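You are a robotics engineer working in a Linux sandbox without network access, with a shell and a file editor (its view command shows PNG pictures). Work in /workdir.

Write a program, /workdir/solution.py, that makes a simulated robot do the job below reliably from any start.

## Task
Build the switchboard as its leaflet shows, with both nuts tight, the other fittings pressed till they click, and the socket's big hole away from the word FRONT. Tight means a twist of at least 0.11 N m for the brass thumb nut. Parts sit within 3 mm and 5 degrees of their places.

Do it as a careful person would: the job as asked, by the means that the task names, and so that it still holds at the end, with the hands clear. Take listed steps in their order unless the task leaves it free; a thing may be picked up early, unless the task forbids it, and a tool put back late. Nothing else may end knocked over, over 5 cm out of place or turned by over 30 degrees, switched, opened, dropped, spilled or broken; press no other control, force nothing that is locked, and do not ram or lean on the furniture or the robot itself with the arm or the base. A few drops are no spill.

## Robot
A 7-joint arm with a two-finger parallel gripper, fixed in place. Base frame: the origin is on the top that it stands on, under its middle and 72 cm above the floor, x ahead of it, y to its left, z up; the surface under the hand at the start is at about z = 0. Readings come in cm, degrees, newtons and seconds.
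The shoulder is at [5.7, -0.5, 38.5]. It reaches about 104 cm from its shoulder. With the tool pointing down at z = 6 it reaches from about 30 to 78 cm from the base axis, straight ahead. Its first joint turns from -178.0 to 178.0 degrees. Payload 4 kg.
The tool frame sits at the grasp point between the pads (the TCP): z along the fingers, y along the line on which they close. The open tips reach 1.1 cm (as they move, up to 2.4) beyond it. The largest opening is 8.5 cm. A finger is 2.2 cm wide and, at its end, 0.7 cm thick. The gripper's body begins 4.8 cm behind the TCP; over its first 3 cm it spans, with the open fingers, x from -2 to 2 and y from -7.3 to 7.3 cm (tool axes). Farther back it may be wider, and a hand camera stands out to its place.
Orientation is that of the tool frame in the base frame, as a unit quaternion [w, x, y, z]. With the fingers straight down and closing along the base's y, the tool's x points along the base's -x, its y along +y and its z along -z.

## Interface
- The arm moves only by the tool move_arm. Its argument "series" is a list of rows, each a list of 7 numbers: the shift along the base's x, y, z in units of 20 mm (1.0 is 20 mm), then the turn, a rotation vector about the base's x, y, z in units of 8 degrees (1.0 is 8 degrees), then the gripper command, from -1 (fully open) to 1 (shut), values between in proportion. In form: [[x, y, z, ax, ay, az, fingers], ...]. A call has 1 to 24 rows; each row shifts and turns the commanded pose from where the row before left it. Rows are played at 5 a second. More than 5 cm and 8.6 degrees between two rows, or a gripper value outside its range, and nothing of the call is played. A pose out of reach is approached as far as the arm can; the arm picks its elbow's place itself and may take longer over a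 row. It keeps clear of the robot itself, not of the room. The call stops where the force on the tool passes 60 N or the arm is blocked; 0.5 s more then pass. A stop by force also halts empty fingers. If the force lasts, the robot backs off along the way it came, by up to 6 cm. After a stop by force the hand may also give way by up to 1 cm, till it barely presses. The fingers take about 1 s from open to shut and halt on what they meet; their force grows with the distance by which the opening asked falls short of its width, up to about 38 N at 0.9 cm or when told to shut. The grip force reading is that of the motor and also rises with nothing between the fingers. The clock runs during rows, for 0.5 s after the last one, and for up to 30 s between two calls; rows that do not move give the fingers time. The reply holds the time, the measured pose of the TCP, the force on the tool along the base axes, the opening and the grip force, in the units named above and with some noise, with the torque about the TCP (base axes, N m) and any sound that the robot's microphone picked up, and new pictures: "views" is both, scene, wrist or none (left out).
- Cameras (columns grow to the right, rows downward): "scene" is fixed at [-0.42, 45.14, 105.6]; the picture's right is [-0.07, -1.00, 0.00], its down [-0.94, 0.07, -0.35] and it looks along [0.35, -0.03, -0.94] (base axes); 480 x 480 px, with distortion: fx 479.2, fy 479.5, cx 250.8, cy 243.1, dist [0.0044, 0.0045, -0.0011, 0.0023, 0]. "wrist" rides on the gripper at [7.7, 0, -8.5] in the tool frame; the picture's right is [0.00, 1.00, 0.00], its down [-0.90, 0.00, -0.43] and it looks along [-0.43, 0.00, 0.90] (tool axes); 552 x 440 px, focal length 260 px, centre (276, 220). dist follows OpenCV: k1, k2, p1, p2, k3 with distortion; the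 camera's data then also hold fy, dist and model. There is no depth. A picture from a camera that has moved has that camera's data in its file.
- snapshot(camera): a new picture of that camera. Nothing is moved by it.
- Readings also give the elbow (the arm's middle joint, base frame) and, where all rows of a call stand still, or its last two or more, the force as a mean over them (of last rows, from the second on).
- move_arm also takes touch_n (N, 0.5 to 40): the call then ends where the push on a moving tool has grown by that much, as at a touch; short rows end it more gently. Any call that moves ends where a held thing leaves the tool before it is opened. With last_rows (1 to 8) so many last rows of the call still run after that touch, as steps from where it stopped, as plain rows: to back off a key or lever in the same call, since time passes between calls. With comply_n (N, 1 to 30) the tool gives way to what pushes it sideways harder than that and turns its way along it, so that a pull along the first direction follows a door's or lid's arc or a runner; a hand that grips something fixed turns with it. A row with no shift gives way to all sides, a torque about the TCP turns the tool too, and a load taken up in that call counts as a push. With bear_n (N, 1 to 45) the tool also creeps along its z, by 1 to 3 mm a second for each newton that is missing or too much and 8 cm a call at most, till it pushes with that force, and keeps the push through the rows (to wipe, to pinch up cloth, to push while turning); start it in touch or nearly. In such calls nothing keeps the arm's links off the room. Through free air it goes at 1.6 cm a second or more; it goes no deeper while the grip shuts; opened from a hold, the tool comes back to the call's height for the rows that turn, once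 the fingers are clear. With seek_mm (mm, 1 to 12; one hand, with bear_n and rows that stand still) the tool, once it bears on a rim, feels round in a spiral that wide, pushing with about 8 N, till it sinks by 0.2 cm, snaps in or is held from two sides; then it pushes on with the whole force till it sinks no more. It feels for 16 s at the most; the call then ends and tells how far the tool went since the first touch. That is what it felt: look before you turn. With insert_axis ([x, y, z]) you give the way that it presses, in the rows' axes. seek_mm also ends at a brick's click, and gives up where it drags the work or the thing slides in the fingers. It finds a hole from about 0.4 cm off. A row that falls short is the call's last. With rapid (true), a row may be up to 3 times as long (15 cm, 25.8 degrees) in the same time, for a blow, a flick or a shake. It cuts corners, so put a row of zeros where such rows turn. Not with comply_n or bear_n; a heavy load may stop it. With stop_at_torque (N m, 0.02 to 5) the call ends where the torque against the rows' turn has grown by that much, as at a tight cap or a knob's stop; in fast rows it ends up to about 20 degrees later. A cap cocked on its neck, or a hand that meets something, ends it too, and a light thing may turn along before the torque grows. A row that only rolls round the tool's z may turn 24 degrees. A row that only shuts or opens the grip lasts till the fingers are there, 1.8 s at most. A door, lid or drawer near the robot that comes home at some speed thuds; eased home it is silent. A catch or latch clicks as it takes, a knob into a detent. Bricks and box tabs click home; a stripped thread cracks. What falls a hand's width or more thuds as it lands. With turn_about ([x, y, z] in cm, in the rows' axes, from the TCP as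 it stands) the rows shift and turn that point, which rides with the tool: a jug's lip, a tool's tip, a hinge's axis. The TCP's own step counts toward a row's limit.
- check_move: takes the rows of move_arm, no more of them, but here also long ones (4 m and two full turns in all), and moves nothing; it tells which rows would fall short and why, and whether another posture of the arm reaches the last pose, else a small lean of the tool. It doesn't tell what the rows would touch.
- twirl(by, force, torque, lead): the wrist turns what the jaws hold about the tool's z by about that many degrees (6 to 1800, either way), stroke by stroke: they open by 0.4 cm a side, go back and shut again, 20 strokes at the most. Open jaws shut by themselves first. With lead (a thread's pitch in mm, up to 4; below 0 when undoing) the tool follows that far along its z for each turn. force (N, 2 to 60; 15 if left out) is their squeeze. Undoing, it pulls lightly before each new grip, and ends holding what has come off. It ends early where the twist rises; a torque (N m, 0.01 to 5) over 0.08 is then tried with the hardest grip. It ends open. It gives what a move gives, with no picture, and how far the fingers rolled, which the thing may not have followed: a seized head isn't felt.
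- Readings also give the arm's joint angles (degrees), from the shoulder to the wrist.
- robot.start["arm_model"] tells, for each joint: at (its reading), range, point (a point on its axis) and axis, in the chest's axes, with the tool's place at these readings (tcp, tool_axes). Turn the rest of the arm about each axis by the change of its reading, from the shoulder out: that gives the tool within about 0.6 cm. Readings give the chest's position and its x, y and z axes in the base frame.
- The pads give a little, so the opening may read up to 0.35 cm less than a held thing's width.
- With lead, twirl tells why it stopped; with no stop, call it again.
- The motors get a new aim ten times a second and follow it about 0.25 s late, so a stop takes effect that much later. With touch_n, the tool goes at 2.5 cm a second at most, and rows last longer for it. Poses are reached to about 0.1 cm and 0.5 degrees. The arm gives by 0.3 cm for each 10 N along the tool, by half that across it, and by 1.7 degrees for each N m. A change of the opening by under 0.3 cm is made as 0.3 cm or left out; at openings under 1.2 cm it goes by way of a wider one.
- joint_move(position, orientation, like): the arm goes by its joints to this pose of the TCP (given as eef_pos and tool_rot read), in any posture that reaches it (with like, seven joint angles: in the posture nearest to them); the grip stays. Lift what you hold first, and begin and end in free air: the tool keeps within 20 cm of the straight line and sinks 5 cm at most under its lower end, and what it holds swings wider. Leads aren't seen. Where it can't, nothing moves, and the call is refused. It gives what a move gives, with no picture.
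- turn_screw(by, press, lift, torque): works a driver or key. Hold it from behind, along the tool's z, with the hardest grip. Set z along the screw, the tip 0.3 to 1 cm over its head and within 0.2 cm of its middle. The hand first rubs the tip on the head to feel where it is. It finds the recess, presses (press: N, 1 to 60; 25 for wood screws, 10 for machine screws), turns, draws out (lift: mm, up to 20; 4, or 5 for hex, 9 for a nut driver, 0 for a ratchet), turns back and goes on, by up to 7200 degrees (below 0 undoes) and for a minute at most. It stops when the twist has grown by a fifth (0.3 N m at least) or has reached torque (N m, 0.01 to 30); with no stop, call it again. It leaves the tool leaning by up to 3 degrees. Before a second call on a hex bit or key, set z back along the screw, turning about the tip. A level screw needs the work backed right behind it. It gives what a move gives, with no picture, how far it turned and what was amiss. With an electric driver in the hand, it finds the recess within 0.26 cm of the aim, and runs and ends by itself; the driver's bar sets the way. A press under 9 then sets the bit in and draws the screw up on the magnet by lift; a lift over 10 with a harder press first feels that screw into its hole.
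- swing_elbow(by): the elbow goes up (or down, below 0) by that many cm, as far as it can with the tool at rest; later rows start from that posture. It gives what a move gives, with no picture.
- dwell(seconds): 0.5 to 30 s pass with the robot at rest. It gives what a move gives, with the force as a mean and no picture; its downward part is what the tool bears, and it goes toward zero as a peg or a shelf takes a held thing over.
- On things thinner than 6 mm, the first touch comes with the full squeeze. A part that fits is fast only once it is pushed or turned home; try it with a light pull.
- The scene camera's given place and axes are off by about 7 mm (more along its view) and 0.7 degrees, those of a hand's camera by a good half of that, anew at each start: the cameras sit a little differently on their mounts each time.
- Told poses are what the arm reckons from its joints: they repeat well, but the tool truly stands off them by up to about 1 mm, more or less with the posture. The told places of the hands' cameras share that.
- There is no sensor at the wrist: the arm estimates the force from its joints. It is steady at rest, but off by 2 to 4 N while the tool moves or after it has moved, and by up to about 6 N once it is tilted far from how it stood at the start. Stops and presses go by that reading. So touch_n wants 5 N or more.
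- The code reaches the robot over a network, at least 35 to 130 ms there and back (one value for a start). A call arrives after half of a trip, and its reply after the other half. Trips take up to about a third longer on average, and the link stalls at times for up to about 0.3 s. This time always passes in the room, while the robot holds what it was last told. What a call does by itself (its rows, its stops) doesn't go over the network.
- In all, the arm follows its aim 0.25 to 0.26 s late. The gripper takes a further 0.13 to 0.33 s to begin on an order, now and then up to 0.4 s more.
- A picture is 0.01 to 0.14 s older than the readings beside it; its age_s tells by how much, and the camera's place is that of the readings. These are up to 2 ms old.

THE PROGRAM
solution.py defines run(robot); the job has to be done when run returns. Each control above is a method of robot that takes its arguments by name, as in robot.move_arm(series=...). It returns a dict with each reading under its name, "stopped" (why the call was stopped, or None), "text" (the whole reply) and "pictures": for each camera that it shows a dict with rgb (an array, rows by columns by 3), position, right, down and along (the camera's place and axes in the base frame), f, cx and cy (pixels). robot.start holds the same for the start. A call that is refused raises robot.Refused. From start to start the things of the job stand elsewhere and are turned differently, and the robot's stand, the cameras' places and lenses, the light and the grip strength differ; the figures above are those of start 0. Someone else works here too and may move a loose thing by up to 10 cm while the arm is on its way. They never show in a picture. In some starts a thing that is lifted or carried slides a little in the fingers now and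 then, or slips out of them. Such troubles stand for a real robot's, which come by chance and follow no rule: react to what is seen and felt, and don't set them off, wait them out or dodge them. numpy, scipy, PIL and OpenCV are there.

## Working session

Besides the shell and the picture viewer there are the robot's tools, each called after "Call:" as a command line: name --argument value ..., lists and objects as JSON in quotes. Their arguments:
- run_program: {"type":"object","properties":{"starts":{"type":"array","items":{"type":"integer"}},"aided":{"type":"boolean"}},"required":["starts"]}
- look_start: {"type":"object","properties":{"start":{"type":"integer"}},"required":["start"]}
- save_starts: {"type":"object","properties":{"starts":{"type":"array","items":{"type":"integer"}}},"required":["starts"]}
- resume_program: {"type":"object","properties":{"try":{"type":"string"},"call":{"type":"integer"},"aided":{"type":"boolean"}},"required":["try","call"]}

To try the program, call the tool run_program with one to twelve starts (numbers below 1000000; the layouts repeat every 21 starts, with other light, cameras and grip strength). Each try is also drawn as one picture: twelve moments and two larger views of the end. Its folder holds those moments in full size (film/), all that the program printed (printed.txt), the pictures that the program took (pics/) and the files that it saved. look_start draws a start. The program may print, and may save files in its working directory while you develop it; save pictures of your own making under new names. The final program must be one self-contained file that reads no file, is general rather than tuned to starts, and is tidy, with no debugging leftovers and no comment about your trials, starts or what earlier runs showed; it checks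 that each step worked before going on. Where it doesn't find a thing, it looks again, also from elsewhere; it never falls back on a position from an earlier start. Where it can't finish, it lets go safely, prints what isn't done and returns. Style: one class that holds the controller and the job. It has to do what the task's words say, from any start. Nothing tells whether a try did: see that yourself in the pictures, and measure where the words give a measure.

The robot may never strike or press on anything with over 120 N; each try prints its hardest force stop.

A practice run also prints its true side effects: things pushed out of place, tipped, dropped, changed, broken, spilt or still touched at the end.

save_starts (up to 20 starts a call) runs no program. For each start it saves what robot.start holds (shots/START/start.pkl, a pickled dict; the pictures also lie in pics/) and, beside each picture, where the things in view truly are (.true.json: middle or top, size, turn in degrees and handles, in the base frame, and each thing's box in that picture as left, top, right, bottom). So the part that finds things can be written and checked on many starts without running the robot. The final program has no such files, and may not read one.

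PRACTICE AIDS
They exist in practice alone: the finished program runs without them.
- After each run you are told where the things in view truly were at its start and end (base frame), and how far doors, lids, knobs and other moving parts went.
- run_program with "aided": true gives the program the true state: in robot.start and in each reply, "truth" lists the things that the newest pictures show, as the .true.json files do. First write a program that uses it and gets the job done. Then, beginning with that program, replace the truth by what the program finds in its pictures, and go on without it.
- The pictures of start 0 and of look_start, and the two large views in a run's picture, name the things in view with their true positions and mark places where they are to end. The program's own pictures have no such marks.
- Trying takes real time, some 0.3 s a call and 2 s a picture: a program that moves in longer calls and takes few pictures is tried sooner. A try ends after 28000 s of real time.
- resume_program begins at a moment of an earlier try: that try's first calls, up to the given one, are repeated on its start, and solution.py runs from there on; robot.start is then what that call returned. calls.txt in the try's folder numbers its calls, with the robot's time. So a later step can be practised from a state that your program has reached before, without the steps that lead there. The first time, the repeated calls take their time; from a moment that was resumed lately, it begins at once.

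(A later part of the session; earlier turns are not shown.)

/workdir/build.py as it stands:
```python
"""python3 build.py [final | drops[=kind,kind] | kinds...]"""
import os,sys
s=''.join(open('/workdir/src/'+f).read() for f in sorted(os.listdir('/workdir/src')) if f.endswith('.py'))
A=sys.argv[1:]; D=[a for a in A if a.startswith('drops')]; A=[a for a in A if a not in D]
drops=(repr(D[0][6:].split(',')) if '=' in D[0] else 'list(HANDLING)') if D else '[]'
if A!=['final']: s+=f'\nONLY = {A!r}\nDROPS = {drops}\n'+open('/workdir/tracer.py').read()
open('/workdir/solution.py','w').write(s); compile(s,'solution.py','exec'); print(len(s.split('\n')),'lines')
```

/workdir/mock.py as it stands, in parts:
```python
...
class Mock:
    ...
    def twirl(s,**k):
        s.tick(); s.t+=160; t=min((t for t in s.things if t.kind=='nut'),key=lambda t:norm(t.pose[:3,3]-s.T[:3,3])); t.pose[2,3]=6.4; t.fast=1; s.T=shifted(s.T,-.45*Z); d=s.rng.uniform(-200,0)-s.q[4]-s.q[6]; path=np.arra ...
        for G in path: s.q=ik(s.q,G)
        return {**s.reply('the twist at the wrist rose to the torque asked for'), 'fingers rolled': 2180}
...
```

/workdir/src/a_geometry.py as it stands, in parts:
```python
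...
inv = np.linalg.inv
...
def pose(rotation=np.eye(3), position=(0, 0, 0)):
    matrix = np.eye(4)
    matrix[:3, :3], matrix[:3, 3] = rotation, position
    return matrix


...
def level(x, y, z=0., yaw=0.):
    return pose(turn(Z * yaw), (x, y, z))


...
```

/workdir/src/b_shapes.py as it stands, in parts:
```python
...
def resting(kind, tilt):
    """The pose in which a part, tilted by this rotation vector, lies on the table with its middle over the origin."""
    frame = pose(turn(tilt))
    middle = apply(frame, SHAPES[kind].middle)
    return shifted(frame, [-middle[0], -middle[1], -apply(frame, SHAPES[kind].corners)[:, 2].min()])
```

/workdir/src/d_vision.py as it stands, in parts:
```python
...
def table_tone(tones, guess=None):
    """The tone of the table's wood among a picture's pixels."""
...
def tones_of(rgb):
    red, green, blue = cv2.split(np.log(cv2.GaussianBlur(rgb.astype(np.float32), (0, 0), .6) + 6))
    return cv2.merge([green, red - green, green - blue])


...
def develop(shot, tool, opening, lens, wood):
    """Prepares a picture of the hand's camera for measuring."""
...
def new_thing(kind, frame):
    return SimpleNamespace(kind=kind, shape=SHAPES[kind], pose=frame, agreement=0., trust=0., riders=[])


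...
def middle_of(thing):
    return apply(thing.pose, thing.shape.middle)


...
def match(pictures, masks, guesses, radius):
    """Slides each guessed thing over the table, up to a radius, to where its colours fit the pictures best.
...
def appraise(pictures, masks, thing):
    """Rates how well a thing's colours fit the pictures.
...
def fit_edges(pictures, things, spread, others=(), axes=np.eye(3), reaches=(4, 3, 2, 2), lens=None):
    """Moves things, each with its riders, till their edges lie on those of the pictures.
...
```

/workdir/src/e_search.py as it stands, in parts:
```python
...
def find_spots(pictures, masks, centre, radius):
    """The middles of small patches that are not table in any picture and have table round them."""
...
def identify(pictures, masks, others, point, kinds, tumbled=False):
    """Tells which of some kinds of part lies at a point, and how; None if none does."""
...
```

View /workdir/v/a.png

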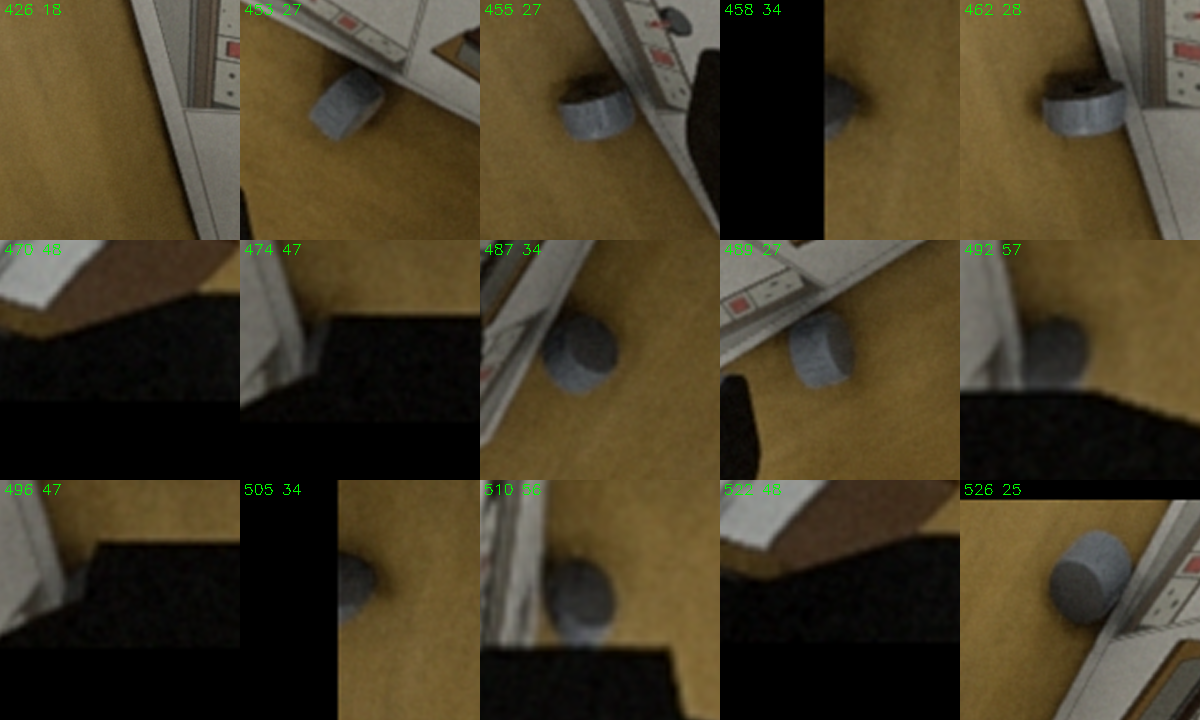

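View /workdir/v/b.png

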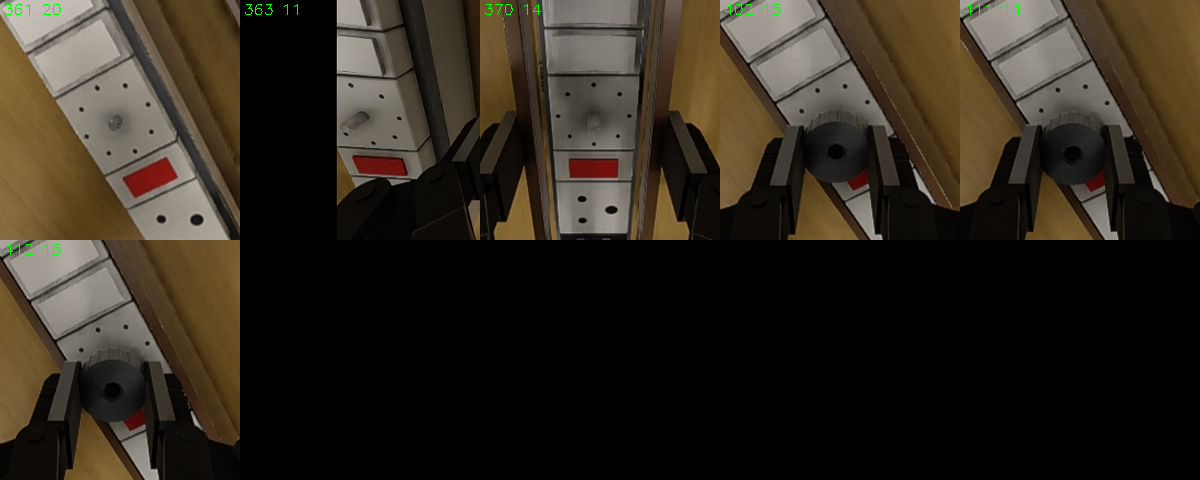

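View /workdir/v/c.png

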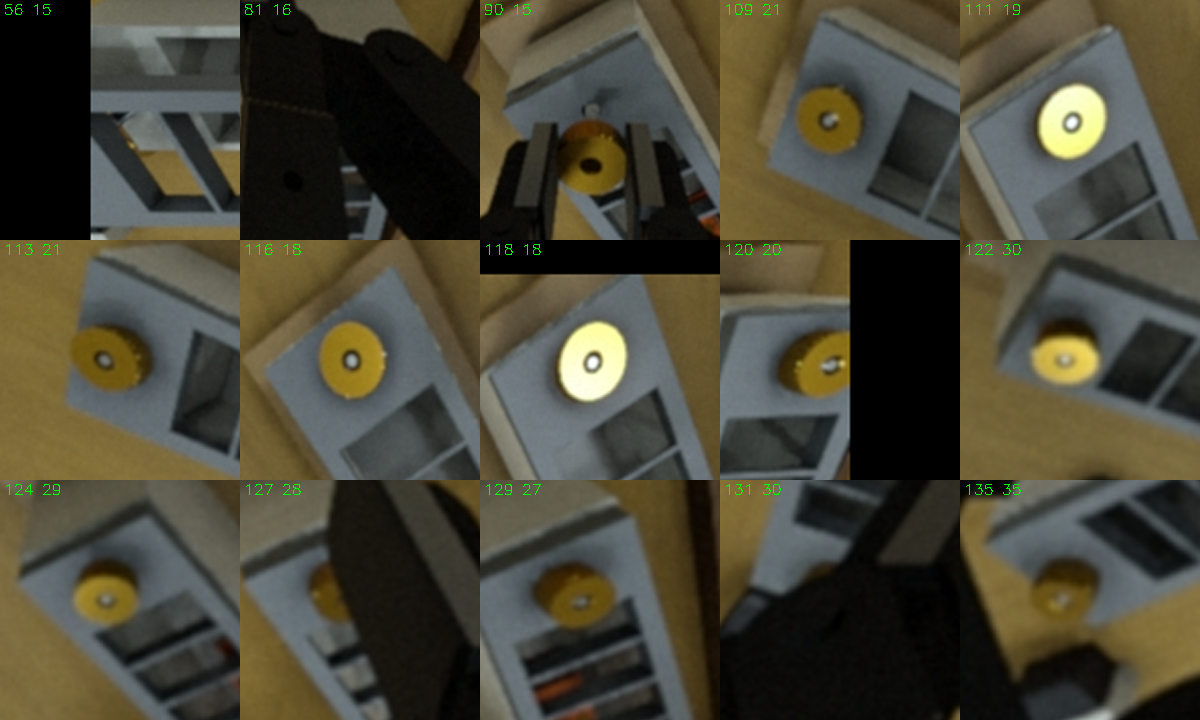

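```bash
cd /workdir && sed -n '70,92p;236,250p' runs/034_start158/calls.txt | tr '\n' ';'; echo; grep -h "twirl" runs/032_start1{28,29,30}/trace.txt | cut -c1-250
```

```text
70 141.5 s check_move;71 144.7 s move_arm;72 146.0 s move_arm;73 147.0 s move_arm;74 148.1 s move_arm;75 149.3 s move_arm;76 151.1 s move_arm;77 152.7 s move_arm;78 153.9 s move_arm;79 155.0 s move_arm;80 218.2 s twirl;81 219.7 s move_arm;82 304.1 s twirl;83 306.1 s twirl;84 307.9 s move_arm;85 309.0 s move_arm;86 309.4 s check_move;87 312.3 s move_arm;88 312.8 s check_move;89 314.9 s move_arm;90 317.4 s check_move;91 319.8 s move_arm;92 320.1 s check_move;236 616.7 s move_arm;237 617.8 s move_arm;238 619.4 s move_arm;239 636.6 s move_arm;240 638.6 s move_arm;241 639.8 s move_arm;242 641.0 s move_arm;243 704.1 s twirl;244 705.0 s move_arm;245 757.0 s twirl;246 769.1 s twirl;247 770.9 s move_arm;248 773.0 s swing_elbow;249 775.3 s check_move;250 778.8 s move_arm;
  #68 twirl {} z9.36 F[-0.9, 1.9, 0.4] w2.95 fingers rolled: 950.0 | strokes: 6
  #70 twirl {} z9.3 F[0.1, -0.3, 2.7] w2.95 fingers rolled: 900.0 | strokes: 6
  #72 twirl {} z9.12 F[0.3, 0.4, 1.3] w2.95 fingers rolled: 335.0 | strokes: 4 | stopped: the twist at the wrist rose to the torque asked for
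  #92 twirl {} z9.33 F[0.9, 1.0, 2.0] w2.95 fingers rolled: 850.0 | strokes: 6
  #94 twirl {} z9.23 F[1.2, 1.6, 2.1] w2.95 fingers rolled: 900.0 | strokes: 6
  #96 twirl {} z9.17 F[0.2, 0.8, 2.1] w2.99 fingers rolled: 425.0 | strokes: 5 | stopped: the twist at the wrist rose to the torque asked for
  #93 twirl {} z9.27 F[-0.3, 1.5, -1.2] w2.97 fingers rolled: 930.0 | strokes: 6
  #95 twirl {} z9.3 F[0.1, 1.5, 0.0] w2.97 fingers rolled: 900.0 | strokes: 6
  #97 twirl {} z9.14 F[-0.3, 1.3, 0.5] w2.97 fingers rolled: 336.0 | strokes: 4 | stopped: the twist at the wrist rose to the torque asked for
  #117 twirl {} z9.37 F[-0.6, 1.9, -0.2] w3.16 fingers rolled: 890.0 | strokes: 6
  #119 twirl {} z9.31 F[0.0, 2.5, 0.2] w3.16 fingers rolled: 900.0 | strokes: 6
  #121 twirl {} z9.21 F[0.9, -0.4, 0.4] w2.97 fingers rolled: 361.0 | strokes: 5 | stopped: the twist at the wrist rose to the torque asked for
  #66 twirl {} z9.19 F[0.6, -1.0, -0.5] w2.96 fingers rolled: 870.0 | strokes: 6
  #68 twirl {} z9.06 F[-0.4, -2.1, -1.0] w2.96 fingers rolled: 900.0 | strokes: 6
  #70 twirl {} z9.08 F[0.5, -1.3, -1.2] w2.96 fingers rolled: 412.0 | strokes: 5 | stopped: the twist at the wrist rose to the torque asked for
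  #104 twirl {} z9.24 F[0.3, -1.3, -1.0] w3.15 fingers rolled: 960.0 | strokes: 6
  #106 twirl {} z9.2 F[0.1, -0.8, -1.0] w2.96 fingers rolled: 720.0 | strokes: 5
  #108 twirl {} z8.94 F[0.0, -1.6, 0.1] w2.96 fingers rolled: 516.0 | strokes: 5 | stopped: the twist at the wrist rose to the torque asked for
```

```bash
cd /workdir && cp solution.py sol_034.py && cp -r src src_034 && cat > solution.py <<'E'
def run(robot):
    def show(r): print(' | '.join(l for l in r['text'].split('\n') if not l.startswith(('joint','elbow','chest','truth'))))
    show(robot.start)
    for i in range(3):
        r = robot.twirl(by=1800, force=15, lead=.7, torque=.2); show(r)
        if r['stopped']: break
    show(robot.twirl(by=1800, force=15, lead=.7, torque=.2))
    show(robot.twirl(by=-1800, force=15, lead=-.7, torque=.2))
    show(robot.twirl(by=1800, force=15, lead=.7, torque=.2))
E
```

```text
(no output)
```

Call:
resume_program --try "034_start158" --call 82 --aided true

```text
start 158: the program ran to its end; ended at 312 s after 4 calls; force stops 0; side effects: sw nut0 is still touched; picture: runs/035_start158/film.png
truly, at the start (base frame, cm): switchboard base middle [30.2, 35.1, 3.7], turned -87.0 degrees; grid frame middle [19.8, 33.9, 0.4], turned -93.0 degrees; terminal block middle [11.3, 54.0, 0.8], turned -177.0 degrees; brass thumb nut middle [22.5, 54.9, 0.5], turned 176.0 degrees; brass thumb nut middle [13.2, 22.7, 0.5], turned -95.0 degrees; rocker module middle [16.5, 61.0, 1.1], turned 0.0 degrees; rocker module middle [13.8, 73.8, 1.1], turned -80.0 degrees; rocker module middle [32.9, 13.9, 1.1], turned 44.0 degrees; fan regulator module middle [42.5, 75.8, 2.3], turned 60.0 degrees; red indicator module middle [48.6, 10.1, 1.1], turned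 71.0 degrees; socket module middle [39.6, 62.1, 1.8], turned -49.0 degrees; black charger module middle [31.9, 59.0, 1.1], turned -100.0 degrees; cover plate middle [40.9, 32.7, 0.7], turned -92.0 degrees; regulator knob middle [13.0, 37.9, 0.8], turned 105.0 degrees; switchboard leaflet middle [57.5, 46.4, 13.3], turned -90.0 degrees; steel thumb nut middle [34.8, 3.5, 0.5], turned -90.0 degrees
truly, at the end (base frame, cm): switchboard base middle [30.2, 35.1, 3.7], turned -87.0 degrees; grid frame middle [30.2, 35.1, 6.0], turned -87.0 degrees; terminal block middle [30.2, 35.1, 2.4], turned 93.0 degrees; brass thumb nut middle [29.6, 47.5, 7.0], turned -92.0 degrees; brass thumb nut middle [16.6, 27.6, 0.5], turned -4.0 degrees; rocker module middle [16.5, 61.0, 1.1], turned 0.0 degrees; rocker module middle [13.8, 73.8, 1.1], turned -80.0 degrees; rocker module middle [32.9, 13.9, 1.1], turned 44.0 degrees; fan regulator module middle [42.5, 75.8, 2.3], turned 60.0 degrees; socket module middle [39.6, 62.1, 1.8], turned -49.0 degrees; black charger module middle [31.9, 59.0, 1.1], turned -100.0 degrees; cover plate middle [40.9, 32.7, 0.7], turned -92.0 degrees; regulator knob middle [13.0, 37.9, 0.8], turned 105.0 degrees; switchboard leaflet middle [57.5, 46.4, 13.3], turned -90.0 degrees; steel thumb nut middle [28.8, 3.5, 0.5], turned -90.0 degrees
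t: 304.1 | eef_pos: [29.64, 47.35, 9.78] | tool_rot: [-0.002, 0.995, 0.098, -0.009] | ft_force: [2.6, -0.8, 1.2] | mean force: [3.46, -1.0, 2.74] | moment: [-0.09, 0.41, 0.12] | grip_width: 0.0 | finger_force: 26.4 | fingers rolled: 733.0 | strokes: 6 | stopped: the grip shut on nothing
t: 306.1 | eef_pos: [29.68, 47.38, 9.77] | tool_rot: [-0.002, 0.995, 0.098, -0.009] | ft_force: [3.3, 0.3, -0.3] | mean force: [3.17, 0.1, -0.12] | moment: [-0.09, 0.45, 0.1] | grip_width: 0.0 | finger_force: 26.2 | fingers rolled: 0.0 | strokes: 0 | stopped: the jaws are shut, and hold nothing
t: 308.2 | eef_pos: [29.68, 47.38, 9.77] | tool_rot: [-0.002, 0.995, 0.098, -0.009] | ft_force: [3.3, 0.3, -0.3] | mean force: [3.29, 0.22, -0.25] | moment: [-0.09, 0.43, 0.11] | grip_width: 0.0 | finger_force: 25.8 | fingers rolled: 0.0 | strokes: 0 | stopped: the jaws are shut, and hold nothing
t: 310.2 | eef_pos: [29.68, 47.38, 9.77] | tool_rot: [-0.002, 0.995, 0.098, -0.009] | ft_force: [3.4, 0.3, -0.2] | mean force: [3.32, 0.23, -0.27] | moment: [-0.1, 0.44, 0.1] | grip_width: 0.0 | finger_force: 26.3 | fingers rolled: 0.0 | strokes: 0 | stopped: the jaws are shut, and hold nothing
t: 312.3 | eef_pos: [29.68, 47.38, 9.77] | tool_rot: [-0.002, 0.995, 0.098, -0.009] | ft_force: [3.4, 0.2, -0.2] | mean force: [3.36, 0.19, -0.27] | moment: [-0.08, 0.44, 0.1] | grip_width: 0.0 | finger_force: 26.8 | fingers rolled: 0.0 | strokes: 0 | stopped: the jaws are shut, and hold nothing
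```

```bash
cd /workdir && python3 build.py && cat > off.py <<'E'
"""helpers to load a run's pictures offline"""
import json, glob, os, numpy as np, cv2, importlib.util, types, sys
src = ''.join(open('/workdir/src/' + f).read() for f in sorted(os.listdir('/workdir/src')) if f.endswith('.py'))
S = types.ModuleType('S'); exec(compile(src, 'S', 'exec'), S.__dict__)
np.set_printoptions(precision=2, suppress=True, linewidth=200)
def load(run, n, wood=None, opening=8.53, lens=np.eye(4)):
    f = f'runs/{run}/pics/{n:03d}_wrist.png'; s = json.load(open(f[:-3] + 'json'))
    s = {k: np.array(v) if isinstance(v, list) else v for k, v in s.items()}; s['rgb'] = cv2.imread(f)[..., ::-1].copy()
    C = np.array([s['right'], s['down'], s['along']]).T
    M = np.array([[0, 1, 0], [-.903, 0, -.43], [-.43, 0, .903]]).T
    R = C @ np.linalg.inv(M); u, _, v = np.linalg.svd(R); R = u @ v
    return S.develop(s, S.pose(R, s['position'] - R @ S.CAMERA), opening, lens, wood)
def wood_of(run):
    ns = sorted(int(os.path.basename(f).split('_')[0]) for f in glob.glob(f'runs/{run}/pics/*_wrist.png'))[1:9]
    return S.table_tone(np.vstack([S.tones_of(load(run, n).rgb)[::2, ::2] for n in ns]))
def d(t):
    return t and f"{t.kind}{S.middle_of(t)} z{t.pose[:3, 2]} ag{t.agreement:.2f} q{getattr(t, 'quality', 0):.2f} cr{getattr(t, 'crowding', 0):.2f} si{getattr(t, 'sight', 0):.2f} tr{t.trust:.2f}"
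E
cat > x2.py <<'E'
from off import *
run = '034_start149'; w = wood_of(run); P = np.array([44.9, 53.4, 1.4])
for pair in ((453, 455), (460, 462), (487, 489), (522, 526)):
    pics = [load(run, n, w) for n in pair]; masks = [p.clear for p in pics]
    spots = S.find_spots(pics, masks, P, 10); print(pair, spots)
    print('  ', d(S.identify(pics, masks, [], P * [1, 1, 0] + [0, 0, .8], ['knob'], True)))
    g = S.match(pics, masks, [S.new_thing('knob', S.level(*P[:2], 0, y) @ S.resting('knob', (90, 0, 0))) for y in range(0, 180, 15)], 2.)[0]
    print('  ', d(S.appraise(pics, masks, g))); S.fit_edges(pics, [g], S.ON_TABLE, [], reaches=(3, 2, 2)); print('  ', d(S.appraise(pics, masks, g)))
E
python3 x2.py; python3 - <<'E'
import cv2, numpy as np
cv2.imwrite('/workdir/v/a.png', np.hstack([cv2.imread(f'/workdir/runs/034_start149/pics/{n}_wrist.png') for n in (453, 455)]))
E
```

```text
2013 lines
(453, 455) []
   knob[45.1  53.99  1.32] z[0.53 0.85 0.  ] ag0.32 q0.54 cr0.45 si1.00 tr0.41
   knob[45.15 53.9   1.32] z[0.26 0.97 0.  ] ag0.00 q0.54 cr0.44 si1.00 tr0.11
   knob[45.13 53.86  1.32] z[0.23 0.97 0.  ] ag0.42 q0.54 cr0.43 si1.00 tr0.52
(460, 462) []
   None
   knob[46.9  53.15  1.32] z[ 0.87 -0.5   0.  ] ag0.00 q0.86 cr0.85 si1.00 tr-0.25
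   knob[46.91 53.24  1.32] z[ 0.88 -0.48  0.  ] ag0.37 q0.86 cr0.84 si1.00 tr0.13
(487, 489) []
   knob[45.41 54.15  0.75] z[-0. -0.  1.] ag0.39 q0.64 cr0.31 si1.00 tr0.69
   knob[45.65 53.65  1.32] z[0.5  0.87 0.  ] ag0.00 q0.70 cr0.45 si1.00 tr0.15
   knob[45.65 53.72  1.32] z[ 0.35  0.94 -0.  ] ag0.33 q0.71 cr0.41 si1.00 tr0.52
(522, 526) [array([39.4, 58.4,  0.8])]
   knob[44.75 54.79  0.75] z[ 0. -0.  1.] ag0.64 q0.81 cr0.32 si1.00 tr0.92
   knob[44.9  54.4   1.32] z[0.26 0.97 0.  ] ag0.00 q0.84 cr0.49 si0.51 tr-0.07
   knob[44.8  54.42  1.32] z[0.23 0.97 0.  ] ag0.56 q0.82 cr0.46 si0.51 tr0.53
```

View /workdir/v/a.png

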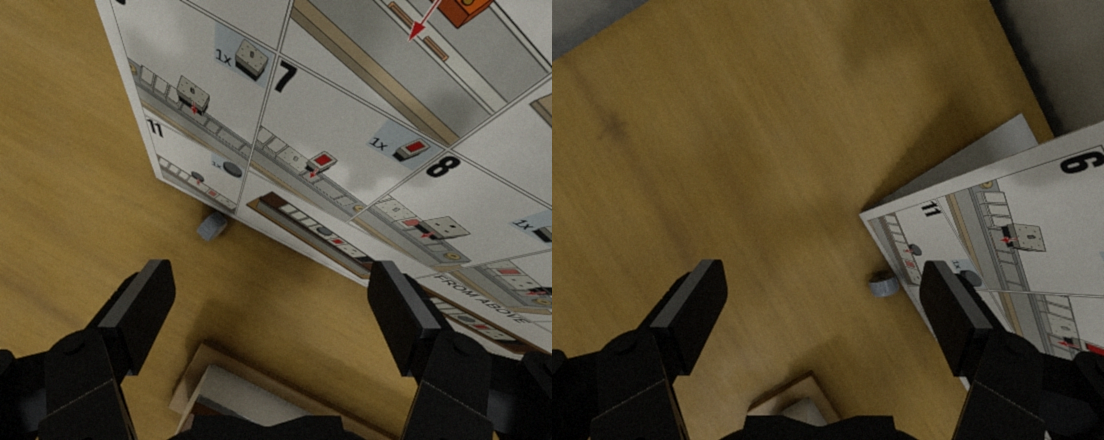

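```bash
cd /workdir && cat sl.py | head -30; python3 -W ignore sl.py 2>/dev/null | cut -c1-150 | tail -48; grep -h "DROP grid\|DROP term" runs/033_start*/trace.txt
```

```text
import pickle, glob, sys, re, numpy as np
for run in sorted(sum([glob.glob(f'runs/{p}*') for p in sys.argv[1:]], [])):
    try: L = pickle.load(open(run + '/calls.pkl', 'rb'))
    except Exception: continue
    tr = open(run + '/trace.txt').read()
    for q in re.finditer(r'!! #(\d+) t(\d+) \w+: the (\w+) slipped', tr):
        n = int(q[1]) - 1; name, k, o = L[n]
        j = n
        while not (L[j][0] == 'move_arm' and L[j][1]['series'][0][6] < .9): j -= 1
        base = [t for _, _, oo in L[:n] for t in oo.get('truth') or [] if t['name'] == 'switchboard base']
        if not base: continue
        b = base[-1]; yaw = np.radians(b.get('turn', b.get('yaw', 0)))
        d = np.array(o['eef_pos'][:2]) - b['centre'][:2]
        loc = np.array([d @ [np.cos(yaw), np.sin(yaw)], d @ [-np.sin(yaw), np.cos(yaw)]])
        p0 = np.array(L[j + 1][2]['eef_pos']); t0 = L[j + 1][2]['t']
        print(run[5:], q[3], 'call', n + 1, 'since grip %.1fs' % (o['t'] - t0), 'calls', n - j - 1, 'dist %.0f' % np.linalg.norm(np.array(o['eef_pos']) - p0), 'z', o['eef_pos'][2], 'loc', loc.round(0), (o['stopped'] or '')[:30])
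DROP terminal row 5/11 at [-9.79 -4.81  8.96]
DROP grid row 4/9 at [ 0.06  0.07 12.1 ]
DROP terminal row 5/11 at [-10.67   4.81   8.84]
DROP grid row 9/10 at [0.06 0.14 9.06]
DROP terminal row 8/22 at [15.97 11.5   8.61]
DROP grid row 6/9 at [ 0.01 -0.01  8.96]
DROP terminal row 12/14 at [ 0.03 -0.05  8.99]
DROP grid row 6/7 at [0.03 0.03 8.99]
DROP terminal row 5/7 at [-27.33 -18.32   3.31]
DROP grid row 5/7 at [0.05 0.11 9.08]
DROP terminal row 2/15 at [18.51 21.96 12.03]
DROP grid row 28/29 at [-0.01  0.13  9.  ]
DROP terminal row 10/11 at [ 0.03 -0.08  9.  ]
DROP grid row 7/9 at [ 0.02 -0.02  8.99]
DROP terminal row 10/12 at [-0.01  0.01  8.94]
DROP grid row 8/9 at [ 0.06 -0.02  8.76]
```

```bash
cd /workdir && python3 -W ignore sl.py 02 030 031 032 2>/dev/null | cut -c1-110 | grep -v rocker | tail -30; python3 - <<'E'
import json
for t in json.load(open('/workdir/shots/0/pics/000_scene.true.json')) if True else []:
    if isinstance(t, dict) and ('leaflet' in t['name'] or 'knob' in t['name']): print(t)
E
```

```text
021_start0 grid call 42 since grip 1.2s calls 1 dist 3 z 5.85 loc [  5. -10.] stopped in row 3: the held thi
021_start0 nut call 68 since grip 1.4s calls 1 dist 3 z 6.07 loc [22. -8.] stopped in row 3: the held thi
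024_start1 grid call 42 since grip 3.1s calls 3 dist 11 z 11.45 loc [ 2. -6.] stopped in row 5: the held thi
024_start1 nut call 100 since grip 3.2s calls 3 dist 10 z 10.6 loc [ 3. -9.] stopped in row 5: the held thi
024_start1 indicator call 327 since grip 20.8s calls 7 dist 32 z 10.1 loc [  3. -12.] stopped in row 8: the he
024_start3 indicator call 251 since grip 16.9s calls 9 dist 30 z 14.41 loc [ -1. -13.] stopped in row 13: the 
024_start7 nut call 78 since grip 2.6s calls 3 dist 3 z 5.95 loc [-27.  -4.] stopped in row 1: the held thi
027_start10 grid call 51 since grip 4.8s calls 3 dist 14 z 11.25 loc [2. 1.] stopped in row 12: the held th
027_start10 nut call 98 since grip 1.3s calls 1 dist 3 z 5.94 loc [22. -3.] stopped in row 3: the held thi
027_start11 grid call 43 since grip 2.4s calls 3 dist 3 z 5.98 loc [  3. -10.] stopped in row 1: the held thi
027_start11 regulator call 227 since grip 4.3s calls 3 dist 28 z 6.59 loc [-29. -12.] stopped in row 8: the he
027_start16 charger call 340 since grip 3.8s calls 3 dist 13 z 5.11 loc [-19. -15.] stopped in row 4: the held
027_start16 knob call 399 since grip 1.5s calls 1 dist 3 z 6.2 loc [-19.   7.] stopped in row 3: the held thi
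028_start75 grid call 41 since grip 4.3s calls 3 dist 11 z 13.02 loc [-1. -7.] stopped in row 6: the held thi
029_start100 socket call 340 since grip 3.5s calls 3 dist 13 z 17.46 loc [ -4. -22.] stopped in row 6: the hel
029_start103 nut call 88 since grip 1.4s calls 1 dist 3 z 6.03 loc [ 13. -10.] stopped in row 3: the held thi
029_start89 cover call 292 since grip 4.1s calls 3 dist 16 z 15.06 loc [-1.  4.] stopped in row 8: the held th
030_start107 nut call 81 since grip 2.3s calls 3 dist 3 z 5.92 loc [-27.  -4.] stopped in row 1: the held thi
030_start107 regulator call 214 since grip 4.0s calls 3 dist 20 z 13.55 loc [-27.  -7.] stopped in row 8: the 
030_start107 regulator call 227 since grip 3.6s calls 3 dist 11 z 12.39 loc [-27.  -6.] stopped in row 6: the 
031_start124 terminal call 38 since grip 3.7s calls 3 dist 9 z 11.03 loc [21. 20.] stopped in row 4: the held 
031_start124 indicator call 365 since grip 166.6s calls 74 dist 59 z 28.01 loc [ 72. -18.] stopped in row 18: 
032_start131 socket call 255 since grip 4.7s calls 3 dist 28 z 15.59 loc [-10.   8.] stopped in row 12: the he
032_start131 charger call 297 since grip 6.2s calls 3 dist 11 z 8.98 loc [-23. -20.] stopped in row 16: the he
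032_start136 charger call 312 since grip 4.8s calls 3 dist 14 z 17.34 loc [-0. -9.] stopped in row 11: the hel
```

```bash
cd /workdir && python3 - <<'E'
import cv2, glob, os, numpy as np
out=[]
for run in ('034_start148','034_start150','034_start154','034_start155','034_start156'):
    fs=sorted(glob.glob(f'runs/{run}/pics/*_wrist.png'),key=lambda f:int(os.path.basename(f).split('_')[0]))
    sel = fs[-2:] if run!='034_start155' else [fs[-4],fs[-3]]
    out.append(np.vstack([cv2.resize(cv2.imread(f)[130:330,176:376],(240,240),interpolation=cv2.INTER_CUBIC) for f in sel]))
cv2.imwrite('v/a.png',np.hstack(out))
E
```

```text
(no output)
```

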